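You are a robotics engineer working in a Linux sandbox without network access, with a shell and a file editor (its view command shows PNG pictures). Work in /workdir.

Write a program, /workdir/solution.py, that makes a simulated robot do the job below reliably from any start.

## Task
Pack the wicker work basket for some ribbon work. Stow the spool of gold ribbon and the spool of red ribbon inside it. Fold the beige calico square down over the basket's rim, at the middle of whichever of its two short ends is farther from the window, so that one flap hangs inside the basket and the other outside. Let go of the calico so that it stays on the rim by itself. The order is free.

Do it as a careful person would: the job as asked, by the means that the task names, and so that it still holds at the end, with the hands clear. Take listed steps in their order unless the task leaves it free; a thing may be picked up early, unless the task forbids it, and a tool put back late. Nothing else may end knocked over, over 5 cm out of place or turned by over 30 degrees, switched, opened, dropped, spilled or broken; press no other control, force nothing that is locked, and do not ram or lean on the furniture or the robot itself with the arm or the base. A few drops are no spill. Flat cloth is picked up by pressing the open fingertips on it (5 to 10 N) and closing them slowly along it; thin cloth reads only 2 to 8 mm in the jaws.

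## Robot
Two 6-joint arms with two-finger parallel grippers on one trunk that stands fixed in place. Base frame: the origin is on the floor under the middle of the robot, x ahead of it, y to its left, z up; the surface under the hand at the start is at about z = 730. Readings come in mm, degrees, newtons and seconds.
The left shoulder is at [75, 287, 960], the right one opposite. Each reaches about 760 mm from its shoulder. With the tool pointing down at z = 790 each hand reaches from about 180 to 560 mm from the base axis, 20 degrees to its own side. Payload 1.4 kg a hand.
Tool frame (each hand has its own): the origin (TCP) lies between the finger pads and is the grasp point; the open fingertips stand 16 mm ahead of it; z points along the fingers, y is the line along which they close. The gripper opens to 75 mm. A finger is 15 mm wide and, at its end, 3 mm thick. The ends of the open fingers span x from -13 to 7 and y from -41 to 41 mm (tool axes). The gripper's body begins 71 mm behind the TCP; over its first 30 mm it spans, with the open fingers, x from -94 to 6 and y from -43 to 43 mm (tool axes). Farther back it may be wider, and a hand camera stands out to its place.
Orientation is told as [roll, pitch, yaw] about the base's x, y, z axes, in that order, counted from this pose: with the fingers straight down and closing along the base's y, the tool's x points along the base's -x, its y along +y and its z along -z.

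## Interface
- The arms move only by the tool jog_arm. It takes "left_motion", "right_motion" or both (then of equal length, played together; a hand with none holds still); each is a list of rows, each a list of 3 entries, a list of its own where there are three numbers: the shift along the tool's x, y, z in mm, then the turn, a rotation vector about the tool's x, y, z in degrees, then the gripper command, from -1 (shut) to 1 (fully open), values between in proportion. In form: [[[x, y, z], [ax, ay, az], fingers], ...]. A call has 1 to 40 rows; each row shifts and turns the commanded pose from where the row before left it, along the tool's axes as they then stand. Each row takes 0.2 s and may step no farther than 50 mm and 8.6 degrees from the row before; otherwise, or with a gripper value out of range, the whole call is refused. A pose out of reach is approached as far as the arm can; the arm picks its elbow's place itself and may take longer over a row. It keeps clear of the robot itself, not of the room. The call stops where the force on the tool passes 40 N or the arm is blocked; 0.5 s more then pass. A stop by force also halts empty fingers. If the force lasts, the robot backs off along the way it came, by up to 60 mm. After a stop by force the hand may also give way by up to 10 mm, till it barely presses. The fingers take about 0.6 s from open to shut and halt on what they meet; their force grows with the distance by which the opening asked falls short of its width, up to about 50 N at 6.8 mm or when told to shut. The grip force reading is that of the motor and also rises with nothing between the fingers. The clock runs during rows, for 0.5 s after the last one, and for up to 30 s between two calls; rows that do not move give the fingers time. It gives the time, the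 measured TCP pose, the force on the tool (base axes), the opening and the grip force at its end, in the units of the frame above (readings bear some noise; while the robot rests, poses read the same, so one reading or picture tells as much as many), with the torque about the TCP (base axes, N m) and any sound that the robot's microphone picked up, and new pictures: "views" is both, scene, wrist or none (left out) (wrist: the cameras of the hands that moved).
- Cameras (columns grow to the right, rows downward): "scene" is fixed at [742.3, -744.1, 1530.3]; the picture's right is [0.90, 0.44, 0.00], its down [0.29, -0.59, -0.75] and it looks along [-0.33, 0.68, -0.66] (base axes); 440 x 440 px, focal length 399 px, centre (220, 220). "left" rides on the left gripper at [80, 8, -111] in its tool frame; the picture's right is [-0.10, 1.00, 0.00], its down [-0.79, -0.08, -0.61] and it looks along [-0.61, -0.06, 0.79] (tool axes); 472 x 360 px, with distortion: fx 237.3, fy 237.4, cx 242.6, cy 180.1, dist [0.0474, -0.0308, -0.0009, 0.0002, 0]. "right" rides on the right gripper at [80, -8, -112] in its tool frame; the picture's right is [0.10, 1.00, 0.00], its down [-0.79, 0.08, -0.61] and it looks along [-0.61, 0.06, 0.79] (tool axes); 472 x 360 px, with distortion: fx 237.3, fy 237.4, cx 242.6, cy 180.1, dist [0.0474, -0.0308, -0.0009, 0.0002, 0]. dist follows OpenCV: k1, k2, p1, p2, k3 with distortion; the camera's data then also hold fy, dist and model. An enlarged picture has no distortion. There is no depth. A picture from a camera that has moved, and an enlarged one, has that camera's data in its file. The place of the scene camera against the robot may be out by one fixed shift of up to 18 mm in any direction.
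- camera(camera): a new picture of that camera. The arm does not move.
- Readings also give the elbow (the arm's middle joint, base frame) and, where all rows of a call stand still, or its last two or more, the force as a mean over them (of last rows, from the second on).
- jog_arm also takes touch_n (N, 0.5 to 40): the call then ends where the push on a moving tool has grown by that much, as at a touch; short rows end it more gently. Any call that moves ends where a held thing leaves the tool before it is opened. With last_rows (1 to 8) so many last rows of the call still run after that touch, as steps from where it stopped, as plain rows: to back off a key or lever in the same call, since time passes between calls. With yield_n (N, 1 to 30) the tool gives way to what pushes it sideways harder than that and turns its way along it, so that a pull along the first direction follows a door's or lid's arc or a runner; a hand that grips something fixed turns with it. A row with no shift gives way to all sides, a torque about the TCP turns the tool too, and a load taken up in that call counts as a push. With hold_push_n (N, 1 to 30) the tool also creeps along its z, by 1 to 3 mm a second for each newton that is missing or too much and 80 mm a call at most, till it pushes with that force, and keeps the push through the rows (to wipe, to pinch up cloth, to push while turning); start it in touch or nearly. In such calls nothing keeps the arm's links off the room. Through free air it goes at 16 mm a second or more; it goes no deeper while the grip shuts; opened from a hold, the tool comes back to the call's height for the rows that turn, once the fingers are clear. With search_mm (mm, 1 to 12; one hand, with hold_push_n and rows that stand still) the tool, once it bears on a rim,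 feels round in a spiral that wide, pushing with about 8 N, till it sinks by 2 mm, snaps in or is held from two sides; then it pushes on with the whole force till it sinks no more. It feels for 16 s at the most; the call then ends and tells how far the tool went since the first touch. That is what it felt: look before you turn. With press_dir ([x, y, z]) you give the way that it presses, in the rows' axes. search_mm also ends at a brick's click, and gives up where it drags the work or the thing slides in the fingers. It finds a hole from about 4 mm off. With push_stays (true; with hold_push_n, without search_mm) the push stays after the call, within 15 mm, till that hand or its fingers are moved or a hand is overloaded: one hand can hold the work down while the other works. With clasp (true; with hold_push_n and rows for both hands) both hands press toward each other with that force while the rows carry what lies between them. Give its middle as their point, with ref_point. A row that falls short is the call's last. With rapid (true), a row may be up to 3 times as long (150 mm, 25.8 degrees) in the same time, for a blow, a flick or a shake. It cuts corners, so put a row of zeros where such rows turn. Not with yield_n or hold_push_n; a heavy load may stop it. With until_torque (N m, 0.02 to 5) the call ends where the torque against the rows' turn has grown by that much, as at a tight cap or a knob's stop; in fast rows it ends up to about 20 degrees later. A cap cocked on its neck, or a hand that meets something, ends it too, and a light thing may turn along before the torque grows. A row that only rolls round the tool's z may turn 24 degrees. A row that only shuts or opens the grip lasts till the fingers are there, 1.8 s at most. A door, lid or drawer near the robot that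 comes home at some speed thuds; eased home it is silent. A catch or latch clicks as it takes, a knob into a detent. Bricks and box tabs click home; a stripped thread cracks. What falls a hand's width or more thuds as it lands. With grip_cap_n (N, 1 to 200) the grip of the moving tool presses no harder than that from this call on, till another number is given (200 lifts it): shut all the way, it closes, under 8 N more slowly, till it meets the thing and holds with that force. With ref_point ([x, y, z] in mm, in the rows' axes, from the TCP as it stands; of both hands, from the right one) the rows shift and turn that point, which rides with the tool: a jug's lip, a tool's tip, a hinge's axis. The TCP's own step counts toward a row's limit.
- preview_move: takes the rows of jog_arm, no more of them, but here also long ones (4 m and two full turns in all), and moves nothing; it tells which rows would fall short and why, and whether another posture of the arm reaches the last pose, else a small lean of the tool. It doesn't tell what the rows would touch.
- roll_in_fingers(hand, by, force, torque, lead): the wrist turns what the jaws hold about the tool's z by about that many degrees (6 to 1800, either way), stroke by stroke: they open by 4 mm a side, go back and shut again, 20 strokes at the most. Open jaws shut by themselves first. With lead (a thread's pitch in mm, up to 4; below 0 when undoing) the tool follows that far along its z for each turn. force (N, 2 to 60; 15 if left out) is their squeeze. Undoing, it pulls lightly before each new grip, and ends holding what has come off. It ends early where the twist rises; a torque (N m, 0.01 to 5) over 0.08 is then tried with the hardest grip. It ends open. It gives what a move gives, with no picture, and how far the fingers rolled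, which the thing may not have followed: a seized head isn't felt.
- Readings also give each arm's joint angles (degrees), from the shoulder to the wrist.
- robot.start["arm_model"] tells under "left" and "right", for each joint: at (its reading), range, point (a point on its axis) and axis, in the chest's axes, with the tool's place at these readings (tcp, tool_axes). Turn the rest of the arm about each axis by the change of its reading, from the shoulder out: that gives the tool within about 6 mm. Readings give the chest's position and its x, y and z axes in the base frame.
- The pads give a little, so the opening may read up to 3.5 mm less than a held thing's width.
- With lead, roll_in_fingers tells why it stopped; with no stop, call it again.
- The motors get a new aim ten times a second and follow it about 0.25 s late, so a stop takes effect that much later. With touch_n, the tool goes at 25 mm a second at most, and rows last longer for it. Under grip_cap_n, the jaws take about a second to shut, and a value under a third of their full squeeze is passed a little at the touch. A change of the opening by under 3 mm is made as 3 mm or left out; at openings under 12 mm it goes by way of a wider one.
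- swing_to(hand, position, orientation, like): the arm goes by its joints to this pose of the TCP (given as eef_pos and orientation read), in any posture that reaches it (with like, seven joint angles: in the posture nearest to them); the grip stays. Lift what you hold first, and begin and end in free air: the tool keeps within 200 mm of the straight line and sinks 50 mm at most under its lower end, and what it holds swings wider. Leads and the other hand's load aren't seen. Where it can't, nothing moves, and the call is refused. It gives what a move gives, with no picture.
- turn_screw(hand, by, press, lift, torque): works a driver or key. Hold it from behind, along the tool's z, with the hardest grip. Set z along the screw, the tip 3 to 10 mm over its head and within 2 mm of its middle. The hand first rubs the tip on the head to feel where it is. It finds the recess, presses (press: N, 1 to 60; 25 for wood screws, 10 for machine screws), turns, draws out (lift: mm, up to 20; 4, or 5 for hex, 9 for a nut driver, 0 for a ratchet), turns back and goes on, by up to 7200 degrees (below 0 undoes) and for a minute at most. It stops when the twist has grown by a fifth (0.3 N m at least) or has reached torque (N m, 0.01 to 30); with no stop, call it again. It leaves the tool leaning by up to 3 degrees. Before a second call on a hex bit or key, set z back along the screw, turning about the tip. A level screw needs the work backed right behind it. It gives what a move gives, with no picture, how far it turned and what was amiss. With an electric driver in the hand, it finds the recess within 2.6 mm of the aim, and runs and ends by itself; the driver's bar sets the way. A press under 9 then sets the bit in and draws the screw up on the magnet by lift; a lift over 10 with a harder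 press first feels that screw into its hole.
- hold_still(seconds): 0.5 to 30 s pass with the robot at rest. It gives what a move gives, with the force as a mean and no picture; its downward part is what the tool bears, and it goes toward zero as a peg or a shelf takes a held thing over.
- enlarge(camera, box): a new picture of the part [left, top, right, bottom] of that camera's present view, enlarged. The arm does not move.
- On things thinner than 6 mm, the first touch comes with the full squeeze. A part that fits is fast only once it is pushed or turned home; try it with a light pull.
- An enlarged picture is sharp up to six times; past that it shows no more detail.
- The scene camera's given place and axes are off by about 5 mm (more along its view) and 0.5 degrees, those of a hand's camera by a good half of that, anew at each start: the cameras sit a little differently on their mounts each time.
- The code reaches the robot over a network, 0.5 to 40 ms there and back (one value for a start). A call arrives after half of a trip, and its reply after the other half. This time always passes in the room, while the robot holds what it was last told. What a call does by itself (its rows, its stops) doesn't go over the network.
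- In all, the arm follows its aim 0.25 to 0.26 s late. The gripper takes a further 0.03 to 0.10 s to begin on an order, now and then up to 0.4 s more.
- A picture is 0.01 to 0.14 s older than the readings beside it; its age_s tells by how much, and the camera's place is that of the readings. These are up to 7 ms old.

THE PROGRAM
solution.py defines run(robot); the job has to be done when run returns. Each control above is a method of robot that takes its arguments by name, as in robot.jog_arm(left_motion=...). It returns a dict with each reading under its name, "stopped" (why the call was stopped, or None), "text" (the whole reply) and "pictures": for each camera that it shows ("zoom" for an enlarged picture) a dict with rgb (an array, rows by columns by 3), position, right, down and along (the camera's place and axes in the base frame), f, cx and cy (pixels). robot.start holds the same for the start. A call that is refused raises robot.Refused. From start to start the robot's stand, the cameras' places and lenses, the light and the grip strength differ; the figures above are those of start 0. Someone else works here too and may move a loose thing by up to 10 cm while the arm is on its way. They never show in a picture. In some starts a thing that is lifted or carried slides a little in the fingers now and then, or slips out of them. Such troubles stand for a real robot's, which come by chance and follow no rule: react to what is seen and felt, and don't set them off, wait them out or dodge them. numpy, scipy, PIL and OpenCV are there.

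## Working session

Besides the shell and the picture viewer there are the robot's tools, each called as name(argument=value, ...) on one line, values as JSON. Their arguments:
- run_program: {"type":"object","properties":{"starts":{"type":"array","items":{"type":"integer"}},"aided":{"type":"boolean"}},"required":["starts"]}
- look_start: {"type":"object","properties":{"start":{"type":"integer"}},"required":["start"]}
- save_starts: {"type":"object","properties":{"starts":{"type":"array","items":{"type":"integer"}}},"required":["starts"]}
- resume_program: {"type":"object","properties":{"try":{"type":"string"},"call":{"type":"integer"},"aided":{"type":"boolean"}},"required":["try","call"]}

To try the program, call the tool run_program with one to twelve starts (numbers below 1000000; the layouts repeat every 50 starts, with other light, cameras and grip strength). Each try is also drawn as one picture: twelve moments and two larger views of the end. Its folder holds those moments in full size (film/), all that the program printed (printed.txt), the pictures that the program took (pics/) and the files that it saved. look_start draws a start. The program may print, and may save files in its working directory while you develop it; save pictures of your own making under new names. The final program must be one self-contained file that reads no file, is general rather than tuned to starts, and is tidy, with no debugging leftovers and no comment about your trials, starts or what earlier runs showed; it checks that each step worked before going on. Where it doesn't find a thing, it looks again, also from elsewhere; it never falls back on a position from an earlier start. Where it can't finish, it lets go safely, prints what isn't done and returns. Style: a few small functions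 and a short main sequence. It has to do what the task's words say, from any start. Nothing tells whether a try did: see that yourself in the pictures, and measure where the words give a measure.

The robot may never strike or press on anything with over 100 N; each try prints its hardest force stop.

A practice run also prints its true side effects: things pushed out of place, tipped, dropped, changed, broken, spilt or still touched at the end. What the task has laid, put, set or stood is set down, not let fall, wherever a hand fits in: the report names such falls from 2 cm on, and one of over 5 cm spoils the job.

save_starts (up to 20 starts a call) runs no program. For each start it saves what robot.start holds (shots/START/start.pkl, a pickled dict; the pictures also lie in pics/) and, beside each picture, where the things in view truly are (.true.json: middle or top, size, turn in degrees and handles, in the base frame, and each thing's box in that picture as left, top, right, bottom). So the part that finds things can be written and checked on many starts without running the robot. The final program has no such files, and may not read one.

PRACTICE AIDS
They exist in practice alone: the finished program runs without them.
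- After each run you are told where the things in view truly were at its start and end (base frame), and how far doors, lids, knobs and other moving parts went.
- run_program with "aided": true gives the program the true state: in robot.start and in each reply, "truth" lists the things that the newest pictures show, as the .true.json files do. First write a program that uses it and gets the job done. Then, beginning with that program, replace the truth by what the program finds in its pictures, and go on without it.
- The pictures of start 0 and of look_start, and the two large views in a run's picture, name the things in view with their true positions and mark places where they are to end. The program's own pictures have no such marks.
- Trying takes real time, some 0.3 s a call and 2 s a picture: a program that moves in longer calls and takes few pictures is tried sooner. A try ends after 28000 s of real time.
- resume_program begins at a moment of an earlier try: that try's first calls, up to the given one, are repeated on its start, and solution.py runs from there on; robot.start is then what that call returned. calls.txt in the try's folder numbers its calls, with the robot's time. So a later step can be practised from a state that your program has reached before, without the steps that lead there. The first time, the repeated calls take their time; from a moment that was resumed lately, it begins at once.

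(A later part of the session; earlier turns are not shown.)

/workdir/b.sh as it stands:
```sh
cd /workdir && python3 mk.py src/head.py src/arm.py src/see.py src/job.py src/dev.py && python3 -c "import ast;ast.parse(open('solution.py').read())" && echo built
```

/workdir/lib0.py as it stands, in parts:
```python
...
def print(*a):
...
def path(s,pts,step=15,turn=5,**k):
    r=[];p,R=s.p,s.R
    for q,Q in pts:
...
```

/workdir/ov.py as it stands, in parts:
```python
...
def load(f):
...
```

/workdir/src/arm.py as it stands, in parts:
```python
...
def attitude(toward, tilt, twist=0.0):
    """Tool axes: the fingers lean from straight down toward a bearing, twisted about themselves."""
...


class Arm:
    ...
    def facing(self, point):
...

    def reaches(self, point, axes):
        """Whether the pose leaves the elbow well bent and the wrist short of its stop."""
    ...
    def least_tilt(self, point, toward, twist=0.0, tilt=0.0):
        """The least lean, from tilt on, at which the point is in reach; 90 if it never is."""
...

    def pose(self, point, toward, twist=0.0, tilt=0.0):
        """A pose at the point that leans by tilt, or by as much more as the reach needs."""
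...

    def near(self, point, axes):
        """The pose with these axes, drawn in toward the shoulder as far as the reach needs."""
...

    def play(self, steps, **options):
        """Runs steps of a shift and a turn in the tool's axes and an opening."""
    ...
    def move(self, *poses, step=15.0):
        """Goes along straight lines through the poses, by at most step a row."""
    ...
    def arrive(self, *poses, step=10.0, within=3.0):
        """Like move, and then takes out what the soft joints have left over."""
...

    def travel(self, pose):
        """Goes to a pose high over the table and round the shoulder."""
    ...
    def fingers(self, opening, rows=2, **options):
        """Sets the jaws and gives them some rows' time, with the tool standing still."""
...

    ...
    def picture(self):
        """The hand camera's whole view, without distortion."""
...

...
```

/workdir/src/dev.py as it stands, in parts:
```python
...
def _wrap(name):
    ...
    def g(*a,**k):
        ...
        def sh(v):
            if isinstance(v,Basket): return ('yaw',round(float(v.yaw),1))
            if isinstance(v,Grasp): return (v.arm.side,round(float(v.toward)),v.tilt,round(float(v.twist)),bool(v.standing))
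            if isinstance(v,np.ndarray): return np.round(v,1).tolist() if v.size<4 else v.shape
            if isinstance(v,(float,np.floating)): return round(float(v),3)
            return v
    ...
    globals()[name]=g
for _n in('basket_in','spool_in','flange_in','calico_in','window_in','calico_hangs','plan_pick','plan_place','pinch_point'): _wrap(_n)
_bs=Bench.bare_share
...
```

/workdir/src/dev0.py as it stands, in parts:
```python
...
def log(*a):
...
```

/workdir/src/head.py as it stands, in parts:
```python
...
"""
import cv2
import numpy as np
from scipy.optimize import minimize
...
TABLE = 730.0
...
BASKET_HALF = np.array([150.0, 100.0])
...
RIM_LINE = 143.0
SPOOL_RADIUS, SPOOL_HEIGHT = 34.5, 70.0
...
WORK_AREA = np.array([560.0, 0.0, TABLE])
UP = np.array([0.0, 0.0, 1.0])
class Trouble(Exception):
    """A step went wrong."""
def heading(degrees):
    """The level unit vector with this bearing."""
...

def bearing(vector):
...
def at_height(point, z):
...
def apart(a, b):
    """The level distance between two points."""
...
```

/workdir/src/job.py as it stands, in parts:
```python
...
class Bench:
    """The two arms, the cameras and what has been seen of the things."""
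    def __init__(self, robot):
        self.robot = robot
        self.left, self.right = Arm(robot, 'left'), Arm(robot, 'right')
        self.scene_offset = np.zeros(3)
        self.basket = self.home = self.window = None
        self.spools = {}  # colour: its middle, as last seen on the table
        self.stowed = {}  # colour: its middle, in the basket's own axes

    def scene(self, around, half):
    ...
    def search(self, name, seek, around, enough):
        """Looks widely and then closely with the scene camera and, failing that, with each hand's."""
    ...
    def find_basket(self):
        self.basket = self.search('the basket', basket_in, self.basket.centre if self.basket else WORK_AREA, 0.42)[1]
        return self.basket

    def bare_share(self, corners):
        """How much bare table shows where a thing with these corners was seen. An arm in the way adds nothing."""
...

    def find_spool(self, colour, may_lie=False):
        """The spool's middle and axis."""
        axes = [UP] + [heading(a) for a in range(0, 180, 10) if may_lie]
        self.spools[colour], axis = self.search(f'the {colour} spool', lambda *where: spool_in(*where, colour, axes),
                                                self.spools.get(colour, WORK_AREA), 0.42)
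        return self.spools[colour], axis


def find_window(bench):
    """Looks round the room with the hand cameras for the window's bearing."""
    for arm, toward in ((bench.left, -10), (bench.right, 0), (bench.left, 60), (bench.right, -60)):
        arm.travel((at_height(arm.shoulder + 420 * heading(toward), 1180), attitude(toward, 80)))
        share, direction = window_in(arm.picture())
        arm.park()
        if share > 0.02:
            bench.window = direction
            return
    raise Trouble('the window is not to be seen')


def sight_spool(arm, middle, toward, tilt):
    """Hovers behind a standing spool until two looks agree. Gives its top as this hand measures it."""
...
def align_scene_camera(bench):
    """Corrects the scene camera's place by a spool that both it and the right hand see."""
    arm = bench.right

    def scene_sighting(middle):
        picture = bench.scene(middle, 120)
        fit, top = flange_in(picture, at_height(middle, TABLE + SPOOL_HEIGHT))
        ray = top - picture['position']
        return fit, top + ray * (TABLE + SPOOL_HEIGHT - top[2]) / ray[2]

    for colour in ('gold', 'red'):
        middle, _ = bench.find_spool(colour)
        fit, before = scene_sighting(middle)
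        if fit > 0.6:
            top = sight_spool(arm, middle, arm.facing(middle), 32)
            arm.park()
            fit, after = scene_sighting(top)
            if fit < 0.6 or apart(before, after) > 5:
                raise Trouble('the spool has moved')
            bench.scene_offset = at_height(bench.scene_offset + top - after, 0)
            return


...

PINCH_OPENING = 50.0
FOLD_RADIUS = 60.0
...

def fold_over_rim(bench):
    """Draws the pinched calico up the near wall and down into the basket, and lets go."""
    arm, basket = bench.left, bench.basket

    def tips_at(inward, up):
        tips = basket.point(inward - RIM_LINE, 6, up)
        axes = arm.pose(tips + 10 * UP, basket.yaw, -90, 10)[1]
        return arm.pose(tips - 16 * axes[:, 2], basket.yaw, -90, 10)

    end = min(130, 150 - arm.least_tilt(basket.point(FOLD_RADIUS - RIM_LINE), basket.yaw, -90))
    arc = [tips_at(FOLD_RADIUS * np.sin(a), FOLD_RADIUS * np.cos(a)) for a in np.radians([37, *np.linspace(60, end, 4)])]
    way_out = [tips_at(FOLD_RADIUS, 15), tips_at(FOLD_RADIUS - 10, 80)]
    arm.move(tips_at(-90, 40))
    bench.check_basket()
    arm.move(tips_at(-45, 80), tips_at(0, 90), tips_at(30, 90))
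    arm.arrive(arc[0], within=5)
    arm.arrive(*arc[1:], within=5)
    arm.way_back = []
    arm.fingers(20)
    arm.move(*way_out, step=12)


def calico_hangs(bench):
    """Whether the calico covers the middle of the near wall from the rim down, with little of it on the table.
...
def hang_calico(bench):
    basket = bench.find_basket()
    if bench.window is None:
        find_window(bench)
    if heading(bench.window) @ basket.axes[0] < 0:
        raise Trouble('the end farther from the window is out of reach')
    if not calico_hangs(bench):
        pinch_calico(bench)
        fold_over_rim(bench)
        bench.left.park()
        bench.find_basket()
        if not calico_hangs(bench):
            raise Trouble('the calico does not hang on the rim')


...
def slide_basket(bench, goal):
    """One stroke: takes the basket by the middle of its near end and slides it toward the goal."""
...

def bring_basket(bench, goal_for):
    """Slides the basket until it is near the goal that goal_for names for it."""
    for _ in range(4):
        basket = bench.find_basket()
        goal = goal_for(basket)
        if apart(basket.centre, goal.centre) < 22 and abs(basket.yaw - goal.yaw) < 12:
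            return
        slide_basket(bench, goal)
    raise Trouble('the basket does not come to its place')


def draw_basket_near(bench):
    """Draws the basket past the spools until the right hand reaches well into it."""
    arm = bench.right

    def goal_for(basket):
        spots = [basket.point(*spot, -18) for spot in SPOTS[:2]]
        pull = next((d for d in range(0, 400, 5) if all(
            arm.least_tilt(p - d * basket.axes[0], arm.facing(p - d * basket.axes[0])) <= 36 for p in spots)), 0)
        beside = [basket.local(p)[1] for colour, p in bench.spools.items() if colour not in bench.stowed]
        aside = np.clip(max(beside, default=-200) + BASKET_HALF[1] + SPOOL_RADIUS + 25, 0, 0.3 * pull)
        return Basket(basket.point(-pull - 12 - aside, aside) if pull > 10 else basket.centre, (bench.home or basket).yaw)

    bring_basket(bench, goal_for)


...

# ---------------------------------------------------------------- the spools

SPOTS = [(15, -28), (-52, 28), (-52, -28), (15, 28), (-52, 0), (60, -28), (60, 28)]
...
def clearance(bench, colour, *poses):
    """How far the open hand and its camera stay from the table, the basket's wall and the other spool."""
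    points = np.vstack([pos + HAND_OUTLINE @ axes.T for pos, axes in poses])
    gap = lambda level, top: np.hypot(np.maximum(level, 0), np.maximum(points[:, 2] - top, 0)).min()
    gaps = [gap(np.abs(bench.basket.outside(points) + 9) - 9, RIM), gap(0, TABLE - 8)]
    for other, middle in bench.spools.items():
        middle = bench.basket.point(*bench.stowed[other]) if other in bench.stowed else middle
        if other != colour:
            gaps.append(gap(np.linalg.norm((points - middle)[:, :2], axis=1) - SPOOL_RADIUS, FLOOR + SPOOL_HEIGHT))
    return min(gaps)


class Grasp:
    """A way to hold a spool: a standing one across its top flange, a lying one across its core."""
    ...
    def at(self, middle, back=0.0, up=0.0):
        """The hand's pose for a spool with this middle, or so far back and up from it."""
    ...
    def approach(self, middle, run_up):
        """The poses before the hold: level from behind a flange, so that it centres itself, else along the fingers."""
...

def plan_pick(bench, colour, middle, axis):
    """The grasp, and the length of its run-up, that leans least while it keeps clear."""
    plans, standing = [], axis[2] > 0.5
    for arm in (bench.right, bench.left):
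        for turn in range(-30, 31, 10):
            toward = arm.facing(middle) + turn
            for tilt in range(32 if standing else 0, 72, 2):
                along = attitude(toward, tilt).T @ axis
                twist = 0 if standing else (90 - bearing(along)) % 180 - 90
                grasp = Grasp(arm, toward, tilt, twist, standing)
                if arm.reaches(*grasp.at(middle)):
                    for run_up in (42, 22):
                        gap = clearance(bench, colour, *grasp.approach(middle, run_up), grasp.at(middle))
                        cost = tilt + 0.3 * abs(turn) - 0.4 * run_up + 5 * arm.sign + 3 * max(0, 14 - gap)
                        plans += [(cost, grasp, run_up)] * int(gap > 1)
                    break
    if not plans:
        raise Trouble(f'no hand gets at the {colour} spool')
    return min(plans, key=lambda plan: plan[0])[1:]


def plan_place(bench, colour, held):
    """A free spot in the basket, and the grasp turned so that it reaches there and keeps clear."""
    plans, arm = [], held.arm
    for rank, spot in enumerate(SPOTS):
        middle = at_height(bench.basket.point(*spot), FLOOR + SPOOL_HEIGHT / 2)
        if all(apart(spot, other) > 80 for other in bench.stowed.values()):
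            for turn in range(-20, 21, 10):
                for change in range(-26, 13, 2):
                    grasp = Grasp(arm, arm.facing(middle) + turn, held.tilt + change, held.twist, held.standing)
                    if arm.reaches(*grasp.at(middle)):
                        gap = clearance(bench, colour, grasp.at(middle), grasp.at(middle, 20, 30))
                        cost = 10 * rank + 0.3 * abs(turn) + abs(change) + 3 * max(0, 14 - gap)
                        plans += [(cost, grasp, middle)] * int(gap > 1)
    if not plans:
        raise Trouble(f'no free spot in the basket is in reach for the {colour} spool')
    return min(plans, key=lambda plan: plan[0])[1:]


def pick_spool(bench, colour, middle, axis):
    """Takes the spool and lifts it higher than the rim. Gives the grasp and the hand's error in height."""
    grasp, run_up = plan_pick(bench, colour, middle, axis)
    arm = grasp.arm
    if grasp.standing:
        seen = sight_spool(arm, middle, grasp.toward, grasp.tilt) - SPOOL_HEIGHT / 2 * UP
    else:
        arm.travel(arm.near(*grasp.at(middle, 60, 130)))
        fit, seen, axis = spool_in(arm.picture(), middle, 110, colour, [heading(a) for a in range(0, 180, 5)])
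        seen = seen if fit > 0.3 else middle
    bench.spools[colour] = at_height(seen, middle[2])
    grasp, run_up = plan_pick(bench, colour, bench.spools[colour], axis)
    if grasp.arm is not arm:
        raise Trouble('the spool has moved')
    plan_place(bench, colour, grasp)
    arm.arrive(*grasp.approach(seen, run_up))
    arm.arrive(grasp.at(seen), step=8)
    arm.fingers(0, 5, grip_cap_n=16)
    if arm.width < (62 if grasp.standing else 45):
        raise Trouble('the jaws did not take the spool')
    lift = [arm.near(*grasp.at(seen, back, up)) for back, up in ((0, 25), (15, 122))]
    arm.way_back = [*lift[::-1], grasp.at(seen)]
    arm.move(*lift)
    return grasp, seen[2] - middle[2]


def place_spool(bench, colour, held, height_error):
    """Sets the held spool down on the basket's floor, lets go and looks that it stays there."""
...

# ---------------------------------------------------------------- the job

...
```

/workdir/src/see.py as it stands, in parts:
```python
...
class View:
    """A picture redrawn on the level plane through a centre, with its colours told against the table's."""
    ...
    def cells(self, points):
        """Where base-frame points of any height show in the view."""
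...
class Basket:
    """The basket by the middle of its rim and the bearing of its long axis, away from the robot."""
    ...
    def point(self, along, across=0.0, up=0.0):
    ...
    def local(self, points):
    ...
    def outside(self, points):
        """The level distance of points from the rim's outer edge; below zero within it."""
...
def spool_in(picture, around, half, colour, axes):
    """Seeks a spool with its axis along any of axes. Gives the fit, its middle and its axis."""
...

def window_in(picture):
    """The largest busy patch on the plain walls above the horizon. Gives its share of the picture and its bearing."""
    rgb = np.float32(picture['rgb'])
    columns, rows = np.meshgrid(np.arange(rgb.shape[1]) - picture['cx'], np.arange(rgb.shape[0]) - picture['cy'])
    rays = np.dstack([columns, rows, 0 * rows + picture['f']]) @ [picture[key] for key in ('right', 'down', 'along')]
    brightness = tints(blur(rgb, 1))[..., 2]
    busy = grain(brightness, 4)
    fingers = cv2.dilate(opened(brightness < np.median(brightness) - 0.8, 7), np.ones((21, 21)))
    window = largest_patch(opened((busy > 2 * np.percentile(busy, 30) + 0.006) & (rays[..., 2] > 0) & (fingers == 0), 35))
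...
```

```bash
cd /workdir && python3 - <<'E'
s=open('src/head.py').read()
s=s.replace("import cv2\n","import copy\n\nimport cv2\n")
open('src/head.py','w').write(s)

s=open('src/see.py').read()
a=s.index("def window_in")
s=s[:a]+'''def calico_edge_in(picture, spot, forward):
    """How far ahead of a spot the calico gives way to bare table, on a strip that the fingers leave in view."""
    view = View(picture, spot, 130, scale=1.0)
    ahead, left = np.arange(-40, 100), np.cross(UP, forward)
    strip = spot + ahead[:, None, None] * forward + np.arange(0, 30, 3)[:, None] * left
    warmth = cv2.remap(view.tint[..., 0] + view.tint[..., 1], np.float32(view.cells(strip)), None, cv2.INTER_LINEAR).mean(1)
    rise = np.convolve(warmth, [1, 1, 1, 0, 0, 0, -1, -1, -1], 'valid') / 3
    return ahead[4 + np.argmax(rise > max(0.15, 0.7 * rise.max()))] + 2 if rise.max() > 0.15 else None


'''+s[a:]
open('src/see.py','w').write(s)

s=open('src/job.py').read()
s=s.replace('''        self.basket = self.home = self.window = None
        self.spools = {}  # colour: its middle, as last seen on the table
        self.stowed = {}  # colour: its middle, in the basket's own axes
''','''        self.window = None  # its bearing
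        self.basket = self.first_seen = self.home = None  # the basket now, at first, and before it was slid
        self.spools = {}  # colour: its middle and axis, as last seen on the table
        self.stowed = {}  # colour: its middle, in the basket's own axes
        self.handled = set()
''')
s=s.replace('''0.42)[1]
        return self.basket
''','''0.42)[1]
        self.first_seen = self.first_seen or self.basket
        return self.basket
''')
a=s.index("    def find_spool(self");b=s.index("def find_window")
s=s[:a]+'''    def find_spool(self, colour):
        """The spool's middle and axis. Once it has been handled it may lie on its side."""
        axes = [UP] + [heading(a) for a in range(0, 180, 10) if colour in self.handled]
        around = self.spools[colour][0] if colour in self.spools else WORK_AREA
        self.spools[colour] = self.search(f'the {colour} spool', lambda *where: spool_in(*where, colour, axes), around, 0.42)
        return self.spools[colour]


'''+s[b:]

a=s.index("PINCH_OPENING = 50.0");b=s.index("def fold_over_rim")
s=s[:a]+'''PINCH_OPENING = 66.0
PINCH_FROM_EDGE = PINCH_OPENING / 2 + 7
PINCH_TILT = -3.0
FOLD_RADIUS = 58.0


def hover_over_calico(bench):
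    """Brings the open left hand low over the middle of the calico's edge next to the basket. Gives the spot."""
    arm, basket = bench.left, bench.basket
    points = bench.search('the calico', calico_in, basket.point(-300), 0.06)[1]
    bare = bench.bare_share(points)
    along, across, _ = basket.local(points).T
    along, across = np.percentile(along, 99) - PINCH_FROM_EDGE, np.percentile(across, [3, 97]).mean()
    arm.opening = PINCH_OPENING
    for look in range(4):
        along = min(along, -BASKET_HALF[0] - 60)
        spot = at_height(basket.point(along, across), TABLE)
        if look == 0:
            arm.travel(arm.pose(spot + 150 * UP, basket.yaw, -90, PINCH_TILT))
        arm.arrive(arm.pose(spot + 38 * UP, basket.yaw, -90, PINCH_TILT), step=15)
        edge = calico_edge_in(arm.picture(), spot, basket.axes[0])
        if edge is None or abs(edge - PINCH_FROM_EDGE) < 4:
            break
        along += edge - PINCH_FROM_EDGE
    if bench.bare_share(points) > bare + 0.06:
        raise Trouble('the calico has moved')
    return spot


def pinch_calico(bench):
    """Presses the fingertips on the calico, closes them slowly along it and lifts the fold that they gather."""
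    arm, spot = bench.left, hover_over_calico(bench)
    above = lambda height: arm.pose(spot + height * UP, bench.basket.yaw, -90, PINCH_TILT)
    arm.move(above(20), step=8)
    arm.fingers(PINCH_OPENING, 7, hold_push_n=8)
    arm.opening = 0
    bench.handled.add('calico')
    arm.play([(np.zeros(3), np.zeros(3), opening) for opening in [*np.linspace(PINCH_OPENING, 0, 21)[1:], 0]], hold_push_n=8)
    arm.way_back = [above(120), above(35)]
    arm.move((arm.pos + 50 * UP, arm.axes))
    if arm.width < 0.8:
        raise Trouble('the pinch took no cloth')


'''+s[b:]
s=s.replace("arm.move(tips_at(-45, 80), tips_at(0, 90), tips_at(30, 90))","arm.move(tips_at(-45, 75), tips_at(0, 82), tips_at(30, 82))")
s=s.replace("    if not calico_hangs(bench):\n        pinch_calico","    if 'calico' not in bench.handled or not calico_hangs(bench):\n        pinch_calico")

a=s.index("def bring_basket");b=s.index("# ---------------------------------------------------------------- the spools")
s=s[:a]+'''def bring_basket(bench, choose_place):
    """Slides the basket until it is near the place that choose_place names."""
    for strokes in range(4):
        basket = bench.find_basket()
        place = choose_place()
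        if apart(basket.centre, place.centre) < (22 if strokes else 12) and abs(basket.yaw - place.yaw) < (12 if strokes else 3):
            return
        slide_basket(bench, place)
    raise Trouble('the basket does not come to its place')


def place_for_packing(bench, colour):
    """Where the basket is best packed: where it is, or drawn past the spools to where the calico lay."""
    now, first = bench.basket, bench.first_seen
    waiting = {other: middle for other, (middle, _) in bench.spools.items() if other not in bench.stowed}

    def gap(place, part):
        between = Basket(now.centre + part * (place.centre - now.centre), now.yaw + part * (place.yaw - now.yaw))
        return min(between.outside(middle) for middle in waiting.values()) - SPOOL_RADIUS

    def cost(place):
        trial = copy.copy(bench)
        trial.basket = place
        picks = sum(plan_pick(trial, other)[0] * (1 if other == colour else 0.5) for other in waiting)
        if place is now:
            return picks
        least = min(gap(place, part) for part in (0.3, 0.5, 0.75, 1))
        return picks + 20 + 0.02 * apart(place.centre, now.centre) + max(0, 20 - least) + 500 * (least < min(gap(now, 0), 12) - 4)

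    places = [Basket(first.point(-pull, aside), first.yaw) for pull in range(0, 241, 20) for aside in (0, 15, 30)]
    return min([now] + [place for place in places if place.point(-RIM_LINE)[0] > 295], key=cost)


def return_basket(bench):
    if bench.home:
        bring_basket(bench, lambda: bench.home)


'''+s[b:]
s=s.replace("    for other, middle in bench.spools.items():\n        middle = bench","    for other, (middle, _) in bench.spools.items():\n        middle = bench")
a=s.index("def plan_pick");b=s.index("def plan_place")
s=s[:a]+'''def plan_pick(bench, colour):
    """The grasp that leans least, keeps clear and reaches on into the basket. Gives its cost, itself and its run-up."""
    middle, axis = bench.spools[colour]
    plans, standing = [(300, None, 0)], axis[2] > 0.5
    for arm in (bench.right, bench.left):
        spots = [bench.basket.point(*spot, -18) for spot in SPOTS[:2]]
        stretch = max(0, max(arm.least_tilt(spot, arm.facing(spot), tilt=30) for spot in spots) - 34)
        for turn in range(-30, 31, 10):
            toward = arm.facing(middle) + turn
            for tilt in range(32 if standing else 0, 72, 2):
                along = attitude(toward, tilt).T @ axis
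                twist = 0 if standing else (90 - bearing(along)) % 180 - 90
                grasp = Grasp(arm, toward, tilt, twist, standing)
                if arm.reaches(*grasp.at(middle)):
                    for run_up in (42, 22):
                        gap = clearance(bench, colour, *grasp.approach(middle, run_up), grasp.at(middle))
                        cost = tilt + 0.3 * abs(turn) - 0.4 * run_up + 3 * arm.sign + 3 * max(0, 14 - gap) + 4 * stretch
                        plans += [(cost, grasp, run_up)] * int(gap > 1)
                    break
    return min(plans, key=lambda plan: plan[0])


'''+s[b:]
a=s.index("def pick_spool");b=s.index("    plan_place(bench, colour, grasp)\n")
s=s[:a]+'''def pick_spool(bench, colour):
    """Takes the spool and lifts it higher than the rim. Gives the grasp and the hand's error in height."""
    (middle, axis), grasp = bench.spools[colour], plan_pick(bench, colour)[1]
    if grasp is None:
        raise Trouble(f'no hand gets at the {colour} spool')
    arm = grasp.arm
    if grasp.standing:
        seen = sight_spool(arm, middle, grasp.toward, grasp.tilt) - SPOOL_HEIGHT / 2 * UP
    else:
        arm.travel(arm.near(*grasp.at(middle, 60, 130)))
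        fit, seen, axis = spool_in(arm.picture(), middle, 110, colour, [heading(a) for a in range(0, 180, 5)])
        seen = seen if fit > 0.3 else middle
    bench.spools[colour] = at_height(seen, middle[2]), axis
    _, grasp, run_up = plan_pick(bench, colour)
    if grasp is None or grasp.arm is not arm or apart(seen, middle) > 30:
        raise Trouble('the spool has moved')
    bench.handled.add(colour)
'''+s[b:]
a=s.index("        draw_basket_near(bench)");b=s.index("# ---------------------------------------------------------------- the job")
s=s[:a]+'''        middle, _ = bench.find_spool(colour)
        if bench.find_basket().outside(middle) < -20:
            bench.stowed[colour] = bench.basket.local(middle)
            return
        if again:
            raise Trouble('the spool did not stay in the basket')
        bring_basket(bench, lambda: place_for_packing(bench, colour))
        place_spool(bench, colour, *pick_spool(bench, colour))


'''+s[b:]
open('src/job.py','w').write(s)
s=open('src/dev.py').read()
s=s.replace("'plan_pick','plan_place','pinch_point')","'plan_place','calico_edge_in','place_for_packing','pick_spool')").replace("return ('yaw',round(float(v.yaw),1))","return (int(v.centre[0]),int(v.centre[1]),'yaw',round(float(v.yaw),1))")
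open('src/dev.py','w').write(s)
E
bash b.sh
cat > plan_test.py <<'E'
import time,pickle,sys
exec(''.join(open('src/'+f).read() for f in('head.py','arm.py','see.py','job.py')))
class R: start=pickle.load(open('shots/0/start.pkl','rb'))
for name,(x,y) in dict(A=(705,60),B=(705,110),C=(655,60),D=(655,110),E=(655,160),F=(605,160)).items():
  for mv,ms in(((0,0),(0,0)),((60,70),(0,0)),((0,0),(40,51))):
    b=Bench(R);b.first_seen=Basket([x,y],0);b.basket=Basket([x+mv[0],y+mv[1]],0)
    b.spools={'gold':(np.array([x-99,y-253,765.]),UP),'red':(np.array([x-65,y-145,765.]),UP)}
    out=[];t=time.time()
    for c in('gold','red'):
        if c=='red': b.spools[c]=(b.spools[c][0]+[*ms,0],UP)
        p=place_for_packing(b,c);same=p is b.basket;b.basket=p
        k,g,ru=plan_pick(b,c)
        try: h,m=plan_place(b,c,g);b.stowed[c]=p.local(m);pl=(h.tilt,p.local(m)[:2].round().tolist())
        except Exception as e: pl='FAIL';b.stowed[c]=np.zeros(3)
        out.append(('stay' if same else (int(p.centre[0]-x),int(p.centre[1]-y)),round(k),g and (g.arm.side[0],g.tilt,ru),pl))
    print(name,mv,ms,out,round(time.time()-t,1))
E
python3 plan_test.py
```

```text
built
A (0, 0) (0, 0) [((-200, 30), 12, ('r', 32, 42), (30, [-52.0, 28.0])), ('stay', 18, ('r', 38, 42), (36, [15.0, -28.0]))] 1.1
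A (60, 70) (0, 0) [((-180, 15), 12, ('r', 32, 42), (30, [-52.0, 28.0])), ('stay', 18, ('r', 38, 42), (38, [15.0, -28.0]))] 1.1
A (0, 0) (40, 51) [((-200, 30), 12, ('r', 32, 42), (30, [-52.0, 28.0])), ((-240, 30), 34, ('r', 54, 42), (36, [15.0, -28.0]))] 1.2
B (0, 0) (0, 0) [((-240, 30), 12, ('r', 32, 42), (30, [-52.0, 28.0])), ('stay', 24, ('r', 44, 42), (40, [15.0, -28.0]))] 1.2
B (60, 70) (0, 0) [((-220, 15), 12, ('r', 32, 42), (30, [-52.0, 28.0])), ('stay', 24, ('r', 44, 42), (38, [15.0, -28.0]))] 1.1
B (0, 0) (40, 51) [((-240, 30), 12, ('r', 32, 42), (30, [-52.0, 28.0])), ('stay', 42, ('r', 62, 42), (40, [15.0, -28.0]))] 1.2
C (0, 0) (0, 0) [((-140, 30), 12, ('r', 32, 42), (30, [-52.0, 28.0])), ('stay', 12, ('r', 32, 42), (34, [15.0, -28.0]))] 0.7
C (60, 70) (0, 0) [((-120, 15), 12, ('r', 32, 42), (30, [-52.0, 28.0])), ('stay', 14, ('r', 32, 42), (36, [15.0, -28.0]))] 0.7
C (0, 0) (40, 51) [((-140, 30), 12, ('r', 32, 42), (30, [-52.0, 28.0])), ((-200, 30), 46, ('r', 44, 42), (36, [15.0, -28.0]))] 0.8
D (0, 0) (0, 0) [((-180, 30), 12, ('r', 32, 42), (34, [15.0, -28.0])), ('stay', 12, ('r', 32, 42), (32, [-52.0, 28.0]))] 0.7
D (60, 70) (0, 0) [((-160, 15), 12, ('r', 32, 42), (32, [-52.0, 28.0])), ('stay', 15, ('r', 32, 42), (36, [15.0, -28.0]))] 0.7
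D (0, 0) (40, 51) [((-180, 30), 12, ('r', 32, 42), (34, [15.0, -28.0])), ((-200, 30), 48, ('r', 48, 42), (30, [-52.0, 28.0]))] 0.7
E (0, 0) (0, 0) [((-40, 30), 28, ('l', 42, 42), (42, [15.0, -28.0])), ('stay', 27, ('l', 34, 42), (34, [-52.0, 28.0]))] 0.6
E (60, 70) (0, 0) [((-200, 15), 20, ('r', 32, 42), (36, [15.0, -28.0])), ('stay', 26, ('r', 38, 42), (36, [-52.0, 28.0]))] 0.6
E (0, 0) (40, 51) [((-40, 30), 28, ('l', 42, 42), (42, [15.0, -28.0])), ((-200, 30), 76, ('r', 56, 42), 'FAIL')] 0.8
F (0, 0) (0, 0) [('stay', 18, ('l', 32, 42), (32, [15.0, -28.0])), ((0, 30), 24, ('l', 32, 42), (32, [-52.0, 28.0]))] 0.4
F (60, 70) (0, 0) [((0, 30), 18, ('l', 32, 42), (32, [15.0, -28.0])), ('stay', 24, ('l', 32, 42), (32, [-52.0, 28.0]))] 0.4
F (0, 0) (40, 51) [('stay', 18, ('l', 32, 42), (32, [15.0, -28.0])), ('stay', 55, ('l', 32, 42), (32, [-52.0, 28.0]))] 0.4
```

```bash
cd /workdir && cat > sm.py <<'E'
import sys,glob,re,os
# summary of runs: troubles and key figures
for d in sorted(glob.glob(sys.argv[1]),key=lambda s:(s.split('_')[0],int(s.split('start')[-1]))):
    if not os.path.exists(d+'/log.txt'): print(d,'no log');continue
    L=open(d+'/log.txt').read().split('\n');n='';out=[]
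    for l in L:
        m=re.match(r'(\d+) ',l)
        if m: n=m.group(1)
        if l.startswith('TROUBLE') or l.startswith('REFUSED') or 'Error' in l: out.append(f'[{n}] '+l.replace('TROUBLE ','')[:70])
        m=re.search(r'\[["\'](.*(sound|short).*)',l)
        if m and not (out and out[-1].endswith('SHORT')): out.append(f'[{n}] '+('SHORT' if 'short' in l else m.group(1)[:70]))
        m=re.search(r'= calico_edge_in \[\] (.*)',l)
        if m: out.append('e'+m.group(1))
        m=re.search(r'^\d+ pinch_calico.* w ([\d.]+)',l)
        if m: out.append('w'+m.group(1))
    print(d.split('/')[-1],' '.join(out))
E
```

```text
(no output)
```

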